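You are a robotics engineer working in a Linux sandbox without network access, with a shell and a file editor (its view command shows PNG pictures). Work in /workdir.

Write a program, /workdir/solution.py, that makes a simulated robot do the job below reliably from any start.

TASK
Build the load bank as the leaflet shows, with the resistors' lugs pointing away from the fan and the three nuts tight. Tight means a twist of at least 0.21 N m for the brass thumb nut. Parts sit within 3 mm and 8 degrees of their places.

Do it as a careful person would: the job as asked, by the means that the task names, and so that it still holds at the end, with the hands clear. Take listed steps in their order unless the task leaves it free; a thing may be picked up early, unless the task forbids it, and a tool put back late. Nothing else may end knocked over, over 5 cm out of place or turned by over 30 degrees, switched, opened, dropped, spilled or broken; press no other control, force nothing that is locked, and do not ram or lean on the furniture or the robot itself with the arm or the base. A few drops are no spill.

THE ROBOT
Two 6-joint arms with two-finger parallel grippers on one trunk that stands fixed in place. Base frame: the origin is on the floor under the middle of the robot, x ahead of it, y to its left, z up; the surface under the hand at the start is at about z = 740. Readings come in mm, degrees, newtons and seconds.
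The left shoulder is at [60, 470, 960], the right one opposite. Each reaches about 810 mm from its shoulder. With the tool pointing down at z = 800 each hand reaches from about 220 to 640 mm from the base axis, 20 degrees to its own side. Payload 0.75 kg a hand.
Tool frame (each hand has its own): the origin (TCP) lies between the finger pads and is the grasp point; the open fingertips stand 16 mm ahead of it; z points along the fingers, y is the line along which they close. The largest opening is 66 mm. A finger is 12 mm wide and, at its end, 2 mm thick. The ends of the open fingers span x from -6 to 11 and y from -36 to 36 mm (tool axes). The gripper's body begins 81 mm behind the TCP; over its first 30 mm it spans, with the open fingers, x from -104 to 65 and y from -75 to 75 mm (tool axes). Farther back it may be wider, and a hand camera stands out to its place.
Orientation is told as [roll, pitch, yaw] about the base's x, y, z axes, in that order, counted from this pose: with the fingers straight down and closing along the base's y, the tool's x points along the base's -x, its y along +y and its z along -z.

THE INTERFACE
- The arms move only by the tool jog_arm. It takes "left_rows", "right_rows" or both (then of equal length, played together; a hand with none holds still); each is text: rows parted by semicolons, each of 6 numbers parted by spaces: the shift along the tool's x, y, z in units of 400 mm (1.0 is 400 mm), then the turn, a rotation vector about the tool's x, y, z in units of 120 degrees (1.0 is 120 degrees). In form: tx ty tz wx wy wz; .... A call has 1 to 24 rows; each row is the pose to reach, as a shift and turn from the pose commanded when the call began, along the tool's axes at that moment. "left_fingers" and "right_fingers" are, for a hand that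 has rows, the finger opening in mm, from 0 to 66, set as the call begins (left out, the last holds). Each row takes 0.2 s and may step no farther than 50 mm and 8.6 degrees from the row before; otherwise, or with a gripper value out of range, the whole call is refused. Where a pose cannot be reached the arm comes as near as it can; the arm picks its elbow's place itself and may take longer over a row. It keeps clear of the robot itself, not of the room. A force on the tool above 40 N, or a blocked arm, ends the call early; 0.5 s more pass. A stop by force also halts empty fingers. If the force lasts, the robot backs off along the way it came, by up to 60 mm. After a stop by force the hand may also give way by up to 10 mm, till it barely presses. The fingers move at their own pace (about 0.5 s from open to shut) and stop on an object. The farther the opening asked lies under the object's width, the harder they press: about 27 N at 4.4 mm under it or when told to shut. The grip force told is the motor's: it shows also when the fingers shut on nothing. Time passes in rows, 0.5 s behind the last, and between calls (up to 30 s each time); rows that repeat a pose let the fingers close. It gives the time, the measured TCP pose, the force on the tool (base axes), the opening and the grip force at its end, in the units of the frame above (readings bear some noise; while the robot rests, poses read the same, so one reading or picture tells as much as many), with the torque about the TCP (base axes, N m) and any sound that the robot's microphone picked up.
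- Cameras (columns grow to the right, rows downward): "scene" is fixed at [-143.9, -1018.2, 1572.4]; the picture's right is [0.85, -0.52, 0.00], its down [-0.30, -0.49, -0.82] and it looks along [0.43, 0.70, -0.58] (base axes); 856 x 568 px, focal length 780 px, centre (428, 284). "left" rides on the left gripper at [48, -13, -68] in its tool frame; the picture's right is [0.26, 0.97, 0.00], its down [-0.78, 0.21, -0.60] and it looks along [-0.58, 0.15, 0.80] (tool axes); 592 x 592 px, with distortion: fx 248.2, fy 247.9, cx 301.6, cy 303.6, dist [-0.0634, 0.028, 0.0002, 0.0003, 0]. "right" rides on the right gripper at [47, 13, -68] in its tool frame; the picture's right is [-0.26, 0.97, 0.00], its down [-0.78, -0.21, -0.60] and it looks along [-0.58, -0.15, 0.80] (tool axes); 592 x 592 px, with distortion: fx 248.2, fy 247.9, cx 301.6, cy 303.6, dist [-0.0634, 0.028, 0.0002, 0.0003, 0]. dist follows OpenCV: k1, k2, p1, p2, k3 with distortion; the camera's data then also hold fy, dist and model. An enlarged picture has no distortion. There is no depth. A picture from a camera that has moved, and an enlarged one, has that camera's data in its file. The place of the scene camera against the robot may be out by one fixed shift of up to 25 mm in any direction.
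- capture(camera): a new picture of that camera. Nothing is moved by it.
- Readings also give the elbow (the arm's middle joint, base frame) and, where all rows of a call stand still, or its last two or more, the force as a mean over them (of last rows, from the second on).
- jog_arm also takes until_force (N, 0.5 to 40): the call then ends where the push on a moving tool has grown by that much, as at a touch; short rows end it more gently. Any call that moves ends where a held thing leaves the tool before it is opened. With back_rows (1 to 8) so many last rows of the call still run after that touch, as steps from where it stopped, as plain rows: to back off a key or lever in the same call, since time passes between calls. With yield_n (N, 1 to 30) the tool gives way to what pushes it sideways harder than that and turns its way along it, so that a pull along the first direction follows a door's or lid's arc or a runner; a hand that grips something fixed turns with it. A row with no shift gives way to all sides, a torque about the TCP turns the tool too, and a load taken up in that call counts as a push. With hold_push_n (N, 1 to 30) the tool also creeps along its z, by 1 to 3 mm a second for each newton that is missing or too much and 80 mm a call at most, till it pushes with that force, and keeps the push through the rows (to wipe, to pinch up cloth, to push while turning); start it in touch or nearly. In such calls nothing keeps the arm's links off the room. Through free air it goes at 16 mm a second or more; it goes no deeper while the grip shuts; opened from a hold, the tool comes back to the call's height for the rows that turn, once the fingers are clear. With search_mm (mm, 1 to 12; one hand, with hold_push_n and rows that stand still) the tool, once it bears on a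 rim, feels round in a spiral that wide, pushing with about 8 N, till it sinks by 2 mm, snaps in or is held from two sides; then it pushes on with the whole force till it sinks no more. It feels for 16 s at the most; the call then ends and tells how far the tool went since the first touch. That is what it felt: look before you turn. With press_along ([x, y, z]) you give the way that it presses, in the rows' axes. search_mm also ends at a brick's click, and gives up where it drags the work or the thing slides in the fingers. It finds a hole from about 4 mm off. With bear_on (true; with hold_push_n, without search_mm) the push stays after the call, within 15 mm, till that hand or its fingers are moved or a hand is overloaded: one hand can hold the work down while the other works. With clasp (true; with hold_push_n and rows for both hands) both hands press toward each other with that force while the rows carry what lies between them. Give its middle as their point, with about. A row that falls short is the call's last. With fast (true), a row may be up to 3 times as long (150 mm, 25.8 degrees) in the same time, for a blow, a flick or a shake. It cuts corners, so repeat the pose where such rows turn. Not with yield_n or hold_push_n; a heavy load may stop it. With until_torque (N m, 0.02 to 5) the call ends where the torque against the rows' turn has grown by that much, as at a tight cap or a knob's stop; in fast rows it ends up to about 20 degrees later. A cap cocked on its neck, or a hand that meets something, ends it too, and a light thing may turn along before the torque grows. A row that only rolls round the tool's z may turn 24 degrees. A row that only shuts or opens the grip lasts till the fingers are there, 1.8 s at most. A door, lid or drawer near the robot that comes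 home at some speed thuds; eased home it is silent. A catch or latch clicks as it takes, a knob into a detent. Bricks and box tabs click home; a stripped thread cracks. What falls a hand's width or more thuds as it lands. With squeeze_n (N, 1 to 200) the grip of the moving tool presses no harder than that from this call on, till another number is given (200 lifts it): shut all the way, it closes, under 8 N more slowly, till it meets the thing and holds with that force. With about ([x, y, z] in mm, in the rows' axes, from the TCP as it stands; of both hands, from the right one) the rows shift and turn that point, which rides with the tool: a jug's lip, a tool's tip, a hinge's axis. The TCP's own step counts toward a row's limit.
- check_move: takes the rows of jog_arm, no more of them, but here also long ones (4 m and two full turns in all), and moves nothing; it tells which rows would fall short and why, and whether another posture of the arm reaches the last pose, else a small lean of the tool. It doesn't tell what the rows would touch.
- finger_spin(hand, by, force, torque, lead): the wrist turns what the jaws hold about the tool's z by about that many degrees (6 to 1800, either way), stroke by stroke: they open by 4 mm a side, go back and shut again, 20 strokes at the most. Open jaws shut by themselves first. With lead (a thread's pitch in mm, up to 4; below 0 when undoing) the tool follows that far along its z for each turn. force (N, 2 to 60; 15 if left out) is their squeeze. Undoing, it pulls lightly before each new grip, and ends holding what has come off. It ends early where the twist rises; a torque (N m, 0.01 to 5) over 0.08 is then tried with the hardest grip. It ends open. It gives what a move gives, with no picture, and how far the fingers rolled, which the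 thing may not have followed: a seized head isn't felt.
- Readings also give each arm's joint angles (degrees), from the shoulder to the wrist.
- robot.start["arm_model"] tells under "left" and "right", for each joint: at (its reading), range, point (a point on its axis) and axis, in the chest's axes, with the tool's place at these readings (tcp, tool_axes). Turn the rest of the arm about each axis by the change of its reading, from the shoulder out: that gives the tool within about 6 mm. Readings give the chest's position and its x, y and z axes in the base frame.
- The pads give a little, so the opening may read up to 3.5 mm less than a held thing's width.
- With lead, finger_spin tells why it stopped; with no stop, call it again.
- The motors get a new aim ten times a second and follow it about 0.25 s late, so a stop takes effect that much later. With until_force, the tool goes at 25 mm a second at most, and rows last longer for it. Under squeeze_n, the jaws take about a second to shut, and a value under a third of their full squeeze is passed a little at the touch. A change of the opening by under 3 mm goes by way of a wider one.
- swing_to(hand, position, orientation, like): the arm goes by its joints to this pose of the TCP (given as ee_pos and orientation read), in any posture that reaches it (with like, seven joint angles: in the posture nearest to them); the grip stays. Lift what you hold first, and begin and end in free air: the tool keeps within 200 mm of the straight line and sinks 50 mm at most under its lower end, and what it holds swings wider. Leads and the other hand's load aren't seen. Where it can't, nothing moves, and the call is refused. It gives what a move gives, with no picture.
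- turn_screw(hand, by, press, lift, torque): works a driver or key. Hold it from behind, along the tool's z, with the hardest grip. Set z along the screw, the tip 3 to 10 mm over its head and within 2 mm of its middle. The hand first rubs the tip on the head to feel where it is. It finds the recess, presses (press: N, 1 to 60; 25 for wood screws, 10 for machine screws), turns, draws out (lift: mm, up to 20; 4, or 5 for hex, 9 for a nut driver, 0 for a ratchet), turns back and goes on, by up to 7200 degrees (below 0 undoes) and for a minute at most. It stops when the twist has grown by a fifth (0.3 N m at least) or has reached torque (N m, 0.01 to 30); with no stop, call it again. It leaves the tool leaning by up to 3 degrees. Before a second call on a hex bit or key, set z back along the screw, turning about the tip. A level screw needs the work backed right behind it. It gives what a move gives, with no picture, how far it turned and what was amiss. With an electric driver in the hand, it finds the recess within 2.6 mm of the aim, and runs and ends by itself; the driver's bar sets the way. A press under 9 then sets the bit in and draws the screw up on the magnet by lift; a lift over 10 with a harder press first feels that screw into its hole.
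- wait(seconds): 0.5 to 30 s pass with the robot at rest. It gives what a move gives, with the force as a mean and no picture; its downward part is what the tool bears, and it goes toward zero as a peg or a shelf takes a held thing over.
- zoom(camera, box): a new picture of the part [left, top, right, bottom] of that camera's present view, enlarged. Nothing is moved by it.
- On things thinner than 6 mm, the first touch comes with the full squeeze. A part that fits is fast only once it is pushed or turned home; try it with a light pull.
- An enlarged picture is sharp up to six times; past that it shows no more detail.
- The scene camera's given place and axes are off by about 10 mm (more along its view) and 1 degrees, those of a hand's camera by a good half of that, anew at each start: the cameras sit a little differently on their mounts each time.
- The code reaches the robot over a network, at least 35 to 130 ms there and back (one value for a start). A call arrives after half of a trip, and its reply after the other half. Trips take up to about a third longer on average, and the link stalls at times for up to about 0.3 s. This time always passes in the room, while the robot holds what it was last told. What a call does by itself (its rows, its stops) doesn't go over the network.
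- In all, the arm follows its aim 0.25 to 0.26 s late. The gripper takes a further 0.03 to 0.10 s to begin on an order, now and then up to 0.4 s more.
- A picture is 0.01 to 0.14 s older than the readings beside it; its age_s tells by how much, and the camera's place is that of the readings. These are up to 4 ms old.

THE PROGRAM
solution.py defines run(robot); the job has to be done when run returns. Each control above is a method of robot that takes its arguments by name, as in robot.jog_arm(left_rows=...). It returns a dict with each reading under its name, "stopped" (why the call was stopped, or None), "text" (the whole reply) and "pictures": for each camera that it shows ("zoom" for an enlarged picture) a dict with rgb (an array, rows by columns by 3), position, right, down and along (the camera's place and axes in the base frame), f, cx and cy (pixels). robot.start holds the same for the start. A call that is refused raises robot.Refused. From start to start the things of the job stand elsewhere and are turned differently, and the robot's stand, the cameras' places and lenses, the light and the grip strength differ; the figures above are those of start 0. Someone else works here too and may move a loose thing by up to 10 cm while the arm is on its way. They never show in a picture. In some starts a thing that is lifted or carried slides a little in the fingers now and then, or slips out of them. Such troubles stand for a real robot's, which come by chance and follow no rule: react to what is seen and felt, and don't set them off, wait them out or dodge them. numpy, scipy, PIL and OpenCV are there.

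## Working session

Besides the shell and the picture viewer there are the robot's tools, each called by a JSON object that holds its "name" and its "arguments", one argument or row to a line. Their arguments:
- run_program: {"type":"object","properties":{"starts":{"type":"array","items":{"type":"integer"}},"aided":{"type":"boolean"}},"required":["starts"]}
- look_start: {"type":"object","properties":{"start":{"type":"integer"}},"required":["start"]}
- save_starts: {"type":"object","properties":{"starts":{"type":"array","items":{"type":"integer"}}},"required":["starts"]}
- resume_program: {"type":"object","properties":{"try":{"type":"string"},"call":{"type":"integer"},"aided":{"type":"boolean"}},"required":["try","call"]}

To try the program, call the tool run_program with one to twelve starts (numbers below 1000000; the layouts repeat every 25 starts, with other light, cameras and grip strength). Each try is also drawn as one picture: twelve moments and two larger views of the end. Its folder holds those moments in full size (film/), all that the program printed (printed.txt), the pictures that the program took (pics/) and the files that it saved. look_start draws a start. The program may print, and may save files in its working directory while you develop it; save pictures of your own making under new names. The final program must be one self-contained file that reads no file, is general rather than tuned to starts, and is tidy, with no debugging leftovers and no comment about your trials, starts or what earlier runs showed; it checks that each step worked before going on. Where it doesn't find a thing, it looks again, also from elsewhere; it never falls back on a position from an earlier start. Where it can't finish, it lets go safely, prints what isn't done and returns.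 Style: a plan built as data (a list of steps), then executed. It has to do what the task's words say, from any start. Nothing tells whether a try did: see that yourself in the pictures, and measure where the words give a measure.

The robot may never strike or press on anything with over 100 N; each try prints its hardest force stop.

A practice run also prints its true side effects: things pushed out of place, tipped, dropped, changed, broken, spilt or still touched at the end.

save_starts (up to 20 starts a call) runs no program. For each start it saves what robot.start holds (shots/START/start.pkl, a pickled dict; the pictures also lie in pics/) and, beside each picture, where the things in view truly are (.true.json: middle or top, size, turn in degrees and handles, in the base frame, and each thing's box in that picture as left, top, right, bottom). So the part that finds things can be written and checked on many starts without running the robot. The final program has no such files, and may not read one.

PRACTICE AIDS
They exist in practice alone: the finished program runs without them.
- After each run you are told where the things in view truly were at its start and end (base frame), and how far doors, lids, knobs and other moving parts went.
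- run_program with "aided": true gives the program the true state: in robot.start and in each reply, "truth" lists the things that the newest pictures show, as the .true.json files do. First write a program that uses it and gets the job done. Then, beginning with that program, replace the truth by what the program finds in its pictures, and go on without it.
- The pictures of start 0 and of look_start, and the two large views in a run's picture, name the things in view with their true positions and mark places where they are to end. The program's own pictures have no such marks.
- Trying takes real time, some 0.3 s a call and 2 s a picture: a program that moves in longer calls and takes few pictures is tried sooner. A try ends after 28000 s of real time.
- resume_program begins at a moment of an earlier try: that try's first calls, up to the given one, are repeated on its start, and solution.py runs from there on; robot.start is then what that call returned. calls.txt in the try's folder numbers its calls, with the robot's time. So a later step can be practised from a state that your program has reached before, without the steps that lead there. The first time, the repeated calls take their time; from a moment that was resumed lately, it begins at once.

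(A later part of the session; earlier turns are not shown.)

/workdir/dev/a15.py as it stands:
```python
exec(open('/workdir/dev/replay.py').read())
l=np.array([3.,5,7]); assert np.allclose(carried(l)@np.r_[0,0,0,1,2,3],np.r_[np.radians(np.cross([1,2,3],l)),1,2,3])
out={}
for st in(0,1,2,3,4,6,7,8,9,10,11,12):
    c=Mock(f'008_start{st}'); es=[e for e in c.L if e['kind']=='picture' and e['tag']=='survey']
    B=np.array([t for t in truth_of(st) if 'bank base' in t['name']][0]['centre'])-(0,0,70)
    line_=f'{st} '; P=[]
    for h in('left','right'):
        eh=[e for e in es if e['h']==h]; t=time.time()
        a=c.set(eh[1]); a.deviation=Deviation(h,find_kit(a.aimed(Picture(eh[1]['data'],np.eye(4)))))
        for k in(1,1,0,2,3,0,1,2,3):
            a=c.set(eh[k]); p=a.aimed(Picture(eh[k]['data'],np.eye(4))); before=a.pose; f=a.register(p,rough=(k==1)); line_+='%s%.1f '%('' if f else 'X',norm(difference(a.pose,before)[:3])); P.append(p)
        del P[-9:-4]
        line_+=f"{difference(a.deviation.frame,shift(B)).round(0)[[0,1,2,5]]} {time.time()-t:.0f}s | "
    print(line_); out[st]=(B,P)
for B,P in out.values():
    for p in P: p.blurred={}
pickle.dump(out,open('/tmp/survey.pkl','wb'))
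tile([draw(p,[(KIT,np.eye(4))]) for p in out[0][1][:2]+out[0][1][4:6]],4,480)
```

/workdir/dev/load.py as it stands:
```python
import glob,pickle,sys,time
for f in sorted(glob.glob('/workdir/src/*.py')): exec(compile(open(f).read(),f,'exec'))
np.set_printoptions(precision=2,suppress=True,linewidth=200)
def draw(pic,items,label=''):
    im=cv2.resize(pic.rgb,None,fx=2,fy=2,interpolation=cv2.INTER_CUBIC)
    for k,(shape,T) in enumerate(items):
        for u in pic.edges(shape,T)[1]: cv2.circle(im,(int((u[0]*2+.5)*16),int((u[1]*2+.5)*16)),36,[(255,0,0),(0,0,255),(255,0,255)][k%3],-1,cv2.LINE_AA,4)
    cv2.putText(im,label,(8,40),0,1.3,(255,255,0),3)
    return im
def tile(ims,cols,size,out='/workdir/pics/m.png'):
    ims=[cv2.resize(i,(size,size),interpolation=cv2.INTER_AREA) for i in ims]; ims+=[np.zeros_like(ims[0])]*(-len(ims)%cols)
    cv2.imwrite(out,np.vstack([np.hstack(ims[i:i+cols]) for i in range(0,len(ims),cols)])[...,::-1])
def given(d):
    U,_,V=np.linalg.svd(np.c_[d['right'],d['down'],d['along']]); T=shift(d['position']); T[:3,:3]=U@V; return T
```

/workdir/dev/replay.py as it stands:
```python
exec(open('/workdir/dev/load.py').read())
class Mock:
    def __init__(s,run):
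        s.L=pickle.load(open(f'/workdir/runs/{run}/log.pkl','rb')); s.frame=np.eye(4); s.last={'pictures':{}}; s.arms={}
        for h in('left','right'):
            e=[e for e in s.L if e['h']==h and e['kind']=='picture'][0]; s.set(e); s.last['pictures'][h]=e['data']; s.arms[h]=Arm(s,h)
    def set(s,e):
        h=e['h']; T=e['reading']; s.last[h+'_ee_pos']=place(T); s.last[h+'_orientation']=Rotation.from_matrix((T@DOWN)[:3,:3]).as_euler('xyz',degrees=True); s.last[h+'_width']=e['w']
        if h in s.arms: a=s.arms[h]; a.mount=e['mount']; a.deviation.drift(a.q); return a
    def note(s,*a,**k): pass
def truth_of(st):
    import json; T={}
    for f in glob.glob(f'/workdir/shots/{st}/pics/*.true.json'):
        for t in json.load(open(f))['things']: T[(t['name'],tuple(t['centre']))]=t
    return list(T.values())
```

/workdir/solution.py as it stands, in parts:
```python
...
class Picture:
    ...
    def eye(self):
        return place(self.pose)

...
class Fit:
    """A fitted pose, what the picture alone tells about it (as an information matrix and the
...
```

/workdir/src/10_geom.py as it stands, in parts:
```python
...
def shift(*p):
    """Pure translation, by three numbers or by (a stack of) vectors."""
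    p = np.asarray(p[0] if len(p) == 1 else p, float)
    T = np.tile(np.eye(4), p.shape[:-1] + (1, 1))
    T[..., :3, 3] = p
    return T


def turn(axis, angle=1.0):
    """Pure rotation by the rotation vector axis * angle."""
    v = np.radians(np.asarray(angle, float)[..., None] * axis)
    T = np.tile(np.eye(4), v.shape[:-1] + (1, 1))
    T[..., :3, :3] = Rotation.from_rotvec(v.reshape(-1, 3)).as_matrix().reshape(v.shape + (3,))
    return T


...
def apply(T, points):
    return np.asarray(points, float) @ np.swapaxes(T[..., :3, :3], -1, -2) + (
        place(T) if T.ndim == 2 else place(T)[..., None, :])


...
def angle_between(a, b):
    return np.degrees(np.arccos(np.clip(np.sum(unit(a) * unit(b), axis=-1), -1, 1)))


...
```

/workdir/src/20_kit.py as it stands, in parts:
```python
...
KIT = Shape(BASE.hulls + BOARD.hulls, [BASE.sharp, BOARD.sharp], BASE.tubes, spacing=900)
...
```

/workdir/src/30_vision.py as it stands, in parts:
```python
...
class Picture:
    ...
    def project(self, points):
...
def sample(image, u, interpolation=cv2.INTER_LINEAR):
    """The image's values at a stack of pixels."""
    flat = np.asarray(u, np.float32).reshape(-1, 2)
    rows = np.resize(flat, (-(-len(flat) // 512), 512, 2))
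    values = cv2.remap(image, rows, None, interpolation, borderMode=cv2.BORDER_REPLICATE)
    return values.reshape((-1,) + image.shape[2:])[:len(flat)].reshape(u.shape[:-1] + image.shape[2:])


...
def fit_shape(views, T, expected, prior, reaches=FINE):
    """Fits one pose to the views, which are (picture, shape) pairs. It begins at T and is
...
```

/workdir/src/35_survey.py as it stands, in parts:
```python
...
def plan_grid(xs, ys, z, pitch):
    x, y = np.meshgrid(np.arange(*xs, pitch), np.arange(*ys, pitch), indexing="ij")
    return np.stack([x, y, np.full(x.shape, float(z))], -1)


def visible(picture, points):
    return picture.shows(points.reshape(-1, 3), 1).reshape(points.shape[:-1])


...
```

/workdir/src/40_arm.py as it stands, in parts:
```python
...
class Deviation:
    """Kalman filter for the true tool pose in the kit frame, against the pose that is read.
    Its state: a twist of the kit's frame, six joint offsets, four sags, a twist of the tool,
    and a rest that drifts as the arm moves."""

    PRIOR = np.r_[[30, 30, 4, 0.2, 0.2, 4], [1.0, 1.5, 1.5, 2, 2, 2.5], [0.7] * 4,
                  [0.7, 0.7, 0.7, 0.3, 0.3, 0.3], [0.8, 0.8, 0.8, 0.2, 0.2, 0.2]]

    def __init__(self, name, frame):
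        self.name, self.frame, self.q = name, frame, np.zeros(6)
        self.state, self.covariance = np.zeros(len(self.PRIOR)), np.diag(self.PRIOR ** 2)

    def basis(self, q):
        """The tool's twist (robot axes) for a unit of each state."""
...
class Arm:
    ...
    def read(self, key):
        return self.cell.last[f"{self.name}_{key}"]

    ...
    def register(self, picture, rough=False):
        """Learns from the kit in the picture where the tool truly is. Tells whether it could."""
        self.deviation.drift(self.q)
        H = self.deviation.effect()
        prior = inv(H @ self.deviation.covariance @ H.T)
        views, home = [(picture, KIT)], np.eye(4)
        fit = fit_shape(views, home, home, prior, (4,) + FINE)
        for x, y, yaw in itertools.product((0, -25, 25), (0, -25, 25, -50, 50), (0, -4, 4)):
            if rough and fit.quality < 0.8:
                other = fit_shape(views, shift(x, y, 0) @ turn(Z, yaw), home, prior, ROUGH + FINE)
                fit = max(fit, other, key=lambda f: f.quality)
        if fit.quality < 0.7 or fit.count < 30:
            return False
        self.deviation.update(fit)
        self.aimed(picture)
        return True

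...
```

```bash
cd /workdir && python3 - <<'E'
s=open('/workdir/src/40_arm.py').read()
a=s.index("        views, home = "); b=s.index("        if fit.quality < 0.7 or")
s=s[:a]+'''        home = np.eye(4)
        trials = [(home, ROUGH[-1:]), (home, ROUGH[-4:])]
        if rough:
            trials += [(shift(x, y, 0) @ turn(Z, yaw), ROUGH) for yaw in (0, -4, 4)
                       for y in (0, -25, 25, -50, 50) for x in (0, -25, 25)]
        fit = Fit(home)
        for start, reaches in trials:
            if fit.quality < 0.82:
                other = fit_shape([(picture, KIT)], start, home, prior, reaches + FINE)
                fit = max(fit, other, key=lambda f: f.quality)
'''+s[b:]
open('/workdir/src/40_arm.py','w').write(s)
E
sed -i 's/out\[0\]\[1\]\[:2\]+out\[0\]\[1\]\[4:6\]/out[1][1][4:6]+out[6][1][4:6]/' dev/a15.py; python3 dev/a15.py | cut -c1-200
```

```text
0 7.9 0.1 1.3 X0.0 0.4 0.4 0.3 X0.0 0.1 [ 6.  0.  2. -0.] 1s | 22.0 0.2 4.0 3.7 2.5 0.6 0.3 0.6 0.5 [  6. -21.   1.  -3.] 1s | 
1 26.2 0.2 1.6 1.3 0.2 0.4 0.4 0.2 0.2 [4. 6. 0. 1.] 1s | 76.2 X0.0 7.1 7.3 3.4 0.6 1.7 0.7 0.5 [  6. -18.   1.  -2.] 4s | 
2 18.7 0.2 2.5 7.6 1.5 0.6 0.3 0.3 0.5 [12. 17. -0.  2.] 1s | 13.7 0.1 4.6 3.9 1.1 0.4 0.3 0.4 0.1 [ 18. -14.  -1.  -2.] 1s | 
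3 13.8 0.2 1.7 9.2 0.5 0.5 0.3 0.4 0.1 [17. 10. -0.  2.] 1s | 10.1 0.0 2.1 1.8 1.6 0.4 0.1 0.4 0.5 [ 3. -2. -2. -0.] 1s | 
4 28.7 0.3 1.0 X0.0 X0.0 0.2 0.5 X0.0 X0.0 [-4.  1. -0. -1.] 1s | 22.2 0.4 3.8 2.2 0.9 0.4 0.2 0.3 0.2 [-4.  8.  1.  1.] 1s | 
6 25.8 0.4 1.7 4.9 1.1 0.5 0.3 0.2 0.3 [19.  7. -0.  1.] 1s | 25.5 0.3 7.5 5.7 3.1 0.8 0.2 0.7 0.5 [ 20. -36.  -1.  -4.] 1s | 
7 33.3 0.7 1.8 1.6 0.5 0.7 0.3 0.5 0.4 [ 7. -1. -1.  0.] 1s | 37.6 0.7 2.7 2.3 1.7 0.4 0.3 0.4 0.5 [-3.  1. -0. -0.] 1s | 
8 20.0 0.1 1.9 X0.0 1.9 0.6 0.5 X0.0 0.1 [-4.  2.  1.  0.] 1s | 10.9 0.1 0.5 1.1 1.3 0.3 0.1 0.5 0.3 [-3.  0.  1. -0.] 1s | 
9 24.9 0.3 1.9 4.0 0.7 0.7 0.3 0.6 0.3 [ 2.  2. -1.  1.] 1s | 3.9 0.0 0.9 1.2 1.5 0.5 0.3 0.7 0.3 [ 1. -3.  2. -0.] 1s | 
10 12.1 0.1 0.7 0.7 0.4 0.4 0.3 0.3 0.2 [ 4. -6.  1. -1.] 1s | 20.9 0.2 5.7 5.0 1.8 0.5 0.5 0.9 0.9 [ 24. -22.  -1.  -3.] 1s | 
11 28.3 0.4 1.2 0.6 0.6 0.4 0.2 0.4 0.4 [ 4.  5. -1.  1.] 1s | 11.7 0.1 1.6 1.2 2.6 0.3 0.2 0.9 1.5 [ 2.  2. -2.  0.] 11s | 
12 26.7 0.3 2.6 3.4 0.7 0.8 0.5 0.1 0.2 [1. 6. 1. 1.] 1s | 21.4 0.3 1.6 1.3 2.1 0.4 0.3 0.7 0.9 [-5. -0. -2. -0.] 1s | 
```

View /workdir/pics/m.png

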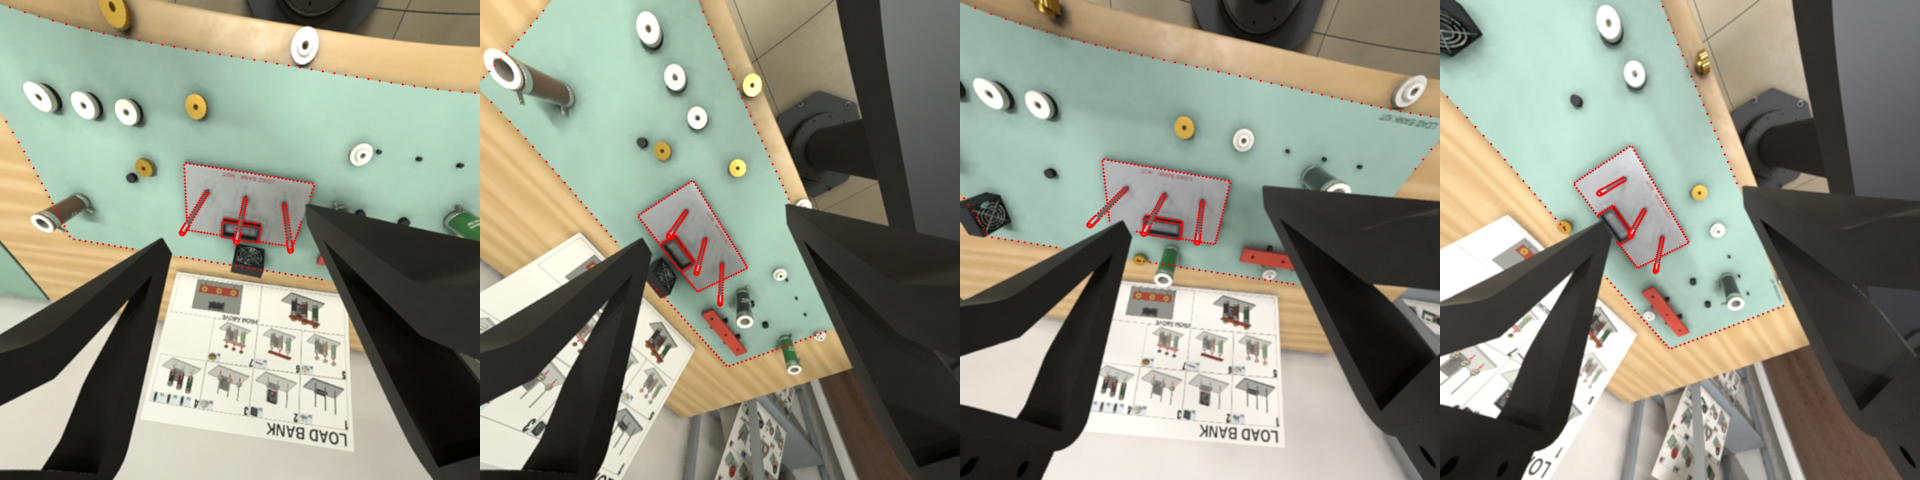

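```bash
cd /workdir && sed -i 's/\[1.0, 1.5, 1.5, 2, 2, 2.5\]/[1.5, 2, 2, 2, 2, 2.5]/' src/40_arm.py && cat > dev/a17.py <<'E'
exec(open('/workdir/dev/load.py').read())
S=pickle.load(open('/tmp/survey.pkl','rb'))
ims=[]
for z in(0,11):
    g=plan_grid((-260,260),(-450,450),z,1.0); st=[]
    for B,P in S.values():
        for p in P:
            v=visible(p,g)&(angle_between(p.eye-g,Z)<50); im=sample(p.rgb,p.project(g)).astype(np.float16); im[~v]=np.nan; st.append(im)
    st=np.array(st); med=np.nan_to_num(np.nanmedian(st.astype(np.float32),0)).astype(np.uint8); ims.append(med)
    gray=med.mean(2); n,lab,stat,cen=cv2.connectedComponentsWithStats((gray<(100 if z==0 else 95)).astype(np.uint8))
    for k in range(1,n):
        if 8<stat[k,4]<900: print(z,cen[k][::-1]-(260,450),stat[k,2:])
cv2.imwrite('pics/m.png',np.hstack(ims)[::-1,::-1,::-1])
E
python3 dev/a17.py 2>/dev/null
```

```text
bash:  2172 Killed                     python3 dev/a17.py 2> /dev/null
```

View /workdir/pics/m.png

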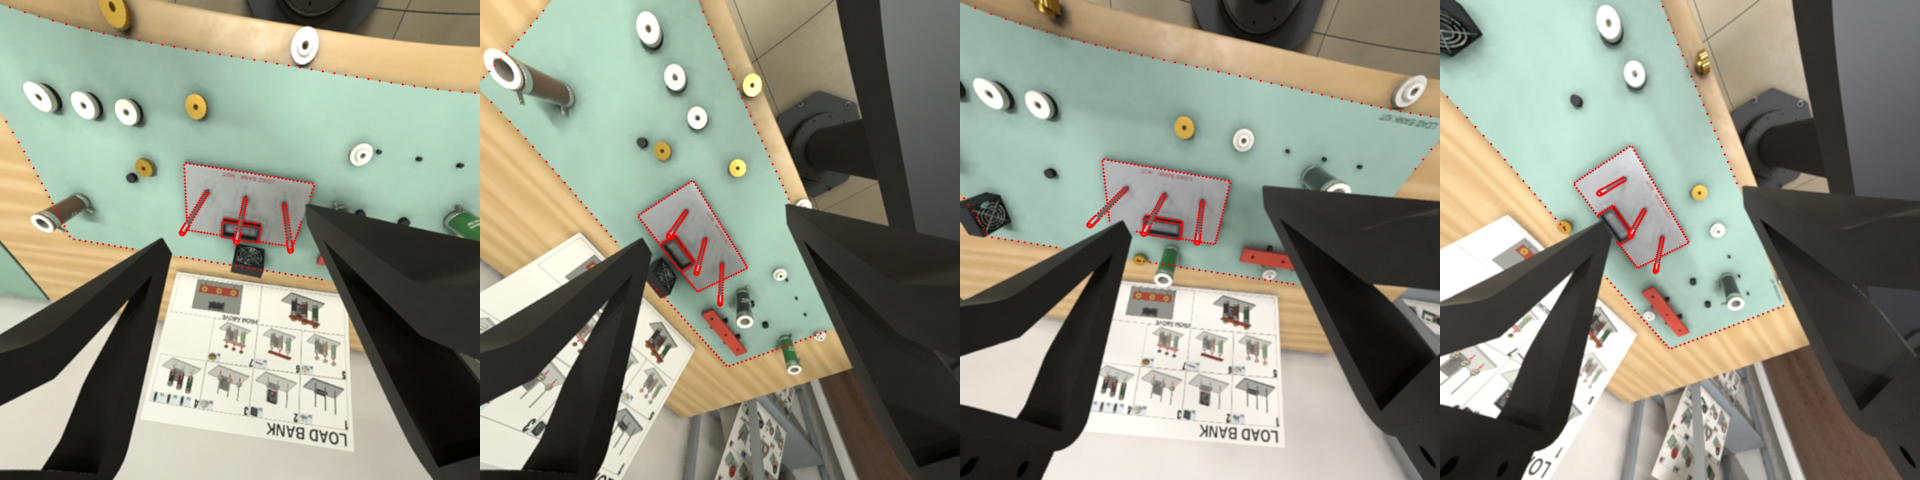

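```bash
cd /workdir && free -m | head -2; cat > dev/a17.py <<'E'
exec(open('/workdir/dev/load.py').read())
S=pickle.load(open('/tmp/survey.pkl','rb'))
ims=[]
for z in(0,11):
    g=plan_grid((-260,260),(-450,450),z,1.0); acc=np.zeros(g.shape); n=np.zeros(g.shape[:2])
    for B,P in S.values():
        for k in(0,1,4,5,6):
            p=P[k]; v=np.repeat(np.repeat(visible(p,g[::4,::4]),4,0),4,1)&(angle_between(p.eye-g,Z)<50); acc+=sample(p.rgb,p.project(g))*v[...,None]; n+=v
    med=(acc/np.maximum(n,1)[...,None]).astype(np.uint8); ims.append(med)
    gray=med.mean(2); n,lab,stat,cen=cv2.connectedComponentsWithStats((gray<110).astype(np.uint8))
    for k in range(1,n):
        if 8<stat[k,4]<900: print(z,cen[k][::-1]-(260,450),stat[k,2:])
cv2.imwrite('pics/m.png',np.hstack(ims)[::-1,::-1,::-1])
E
python3 dev/a17.py
```

```text
               total        used        free      shared  buff/cache   available
Mem:            3984         273        3802          13          66        3711
0 [-235.4 -436.2] [ 9  2 15]
0 [-118.53 -291.6 ] [ 22  35 258]
0 [-117.26 -231.79] [ 19  33 193]
0 [-125.85 -167.76] [ 5 17 33]
0 [-124.42  181.05] [ 8  6 38]
0 [-124.53  241.79] [ 9  6 43]
0 [-124.46  302.08] [ 9  8 50]
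0 [-107.13 -176.84] [15  6 55]
0 [ 44.18 391.95] [  6 153 381]
0 [-22.02 201.37] [ 23  22 374]
0 [-22.33 283.12] [ 24  21 392]
0 [ -22.48 -202.16] [ 22  19 340]
0 [ 24.97 105.55] [  5  81 309]
11 [-232.91 -426.27] [ 8  3 11]
11 [-121.71 -284.77] [ 25  35 350]
11 [-122.09 -224.53] [ 23  34 304]
11 [-121.36 -164.8 ] [ 23  33 244]
11 [-125.18  178.21] [ 7  5 28]
11 [-125.13  237.24] [ 9  5 38]
11 [-125.26  296.91] [10  6 47]
11 [-44.75 107.25] [ 2 15 20]
11 [ -26.24 -196.98] [ 23  19 341]
11 [-26.04 198.89] [ 23  20 355]
11 [-26.05 277.57] [ 25  20 381]
11 [-23.36 -65.6 ] [ 9  8 55]
11 [-22.74   0.12] [ 9 10 69]
11 [-22.94  65.25] [ 9  9 67]
11 [ 21.84 107.82] [  6  81 347]
11 [ -1.86 389.29] [ 4  7 21]
11 [ 58.22 389.7 ] [ 6 21 88]
11 [ 95.43 389.64] [ 3 13 28]
11 [ 255.89 -442.17] [ 24  11 135]
11 [254.5   96.25] [ 3  8 16]
```

View /workdir/pics/m.png

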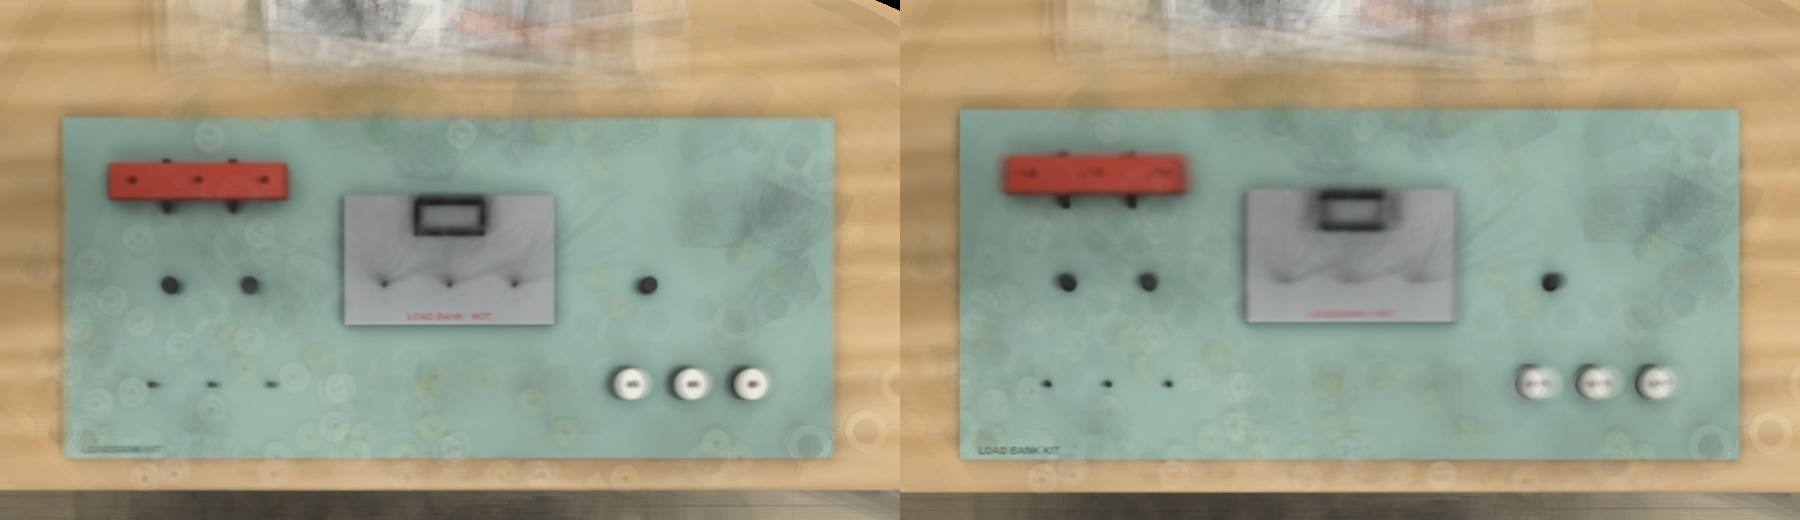

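```bash
cd /workdir && cat > dev/a18.py <<'E'
exec(open('/workdir/dev/load.py').read())
from scipy.optimize import least_squares
S=pickle.load(open('/tmp/survey.pkl','rb'))
for st,pts in((1,[(178,272),(331,287),(353,451),(143,419)]),(6,[(1128-960,280),(1277-960,296),(1286-960,446),(1078-960,432)])):
    p=S[st][1][4]; u=np.array(pts)*592/480
    def C(x): return apply(shift(x[0],x[1],-8)@turn(Z,x[2])@turn(Y,x[3]),[(0,0,0),(0,x[4],0),(0,x[4],x[5]),(0,0,x[5])])
    r=least_squares(lambda x:(p.project(C(x))-u).ravel()[:6],[200,-100,0,20,300,250]); print(r.x,r.fun)
ims=[]
L=pickle.load(open(f'/workdir/runs/006_start50/log.pkl','rb'))
es=[e for e in L if e['tag'] in('bush','nut','black','brown','bar','fan')]
tile([es[k]['pic']['rgb'] for k in(0,1,3,4,8,9,10,6)],4,480)
E
python3 dev/a18.py
```

```text
[ 212.39 -141.      5.04   18.59  377.51  289.44] [ 0.  0. -0.  0.  0.  0.]
[230.87 -85.35   3.33  27.63 383.67 297.81] [ 0.  0. -0.  0. -0. -0.]
```

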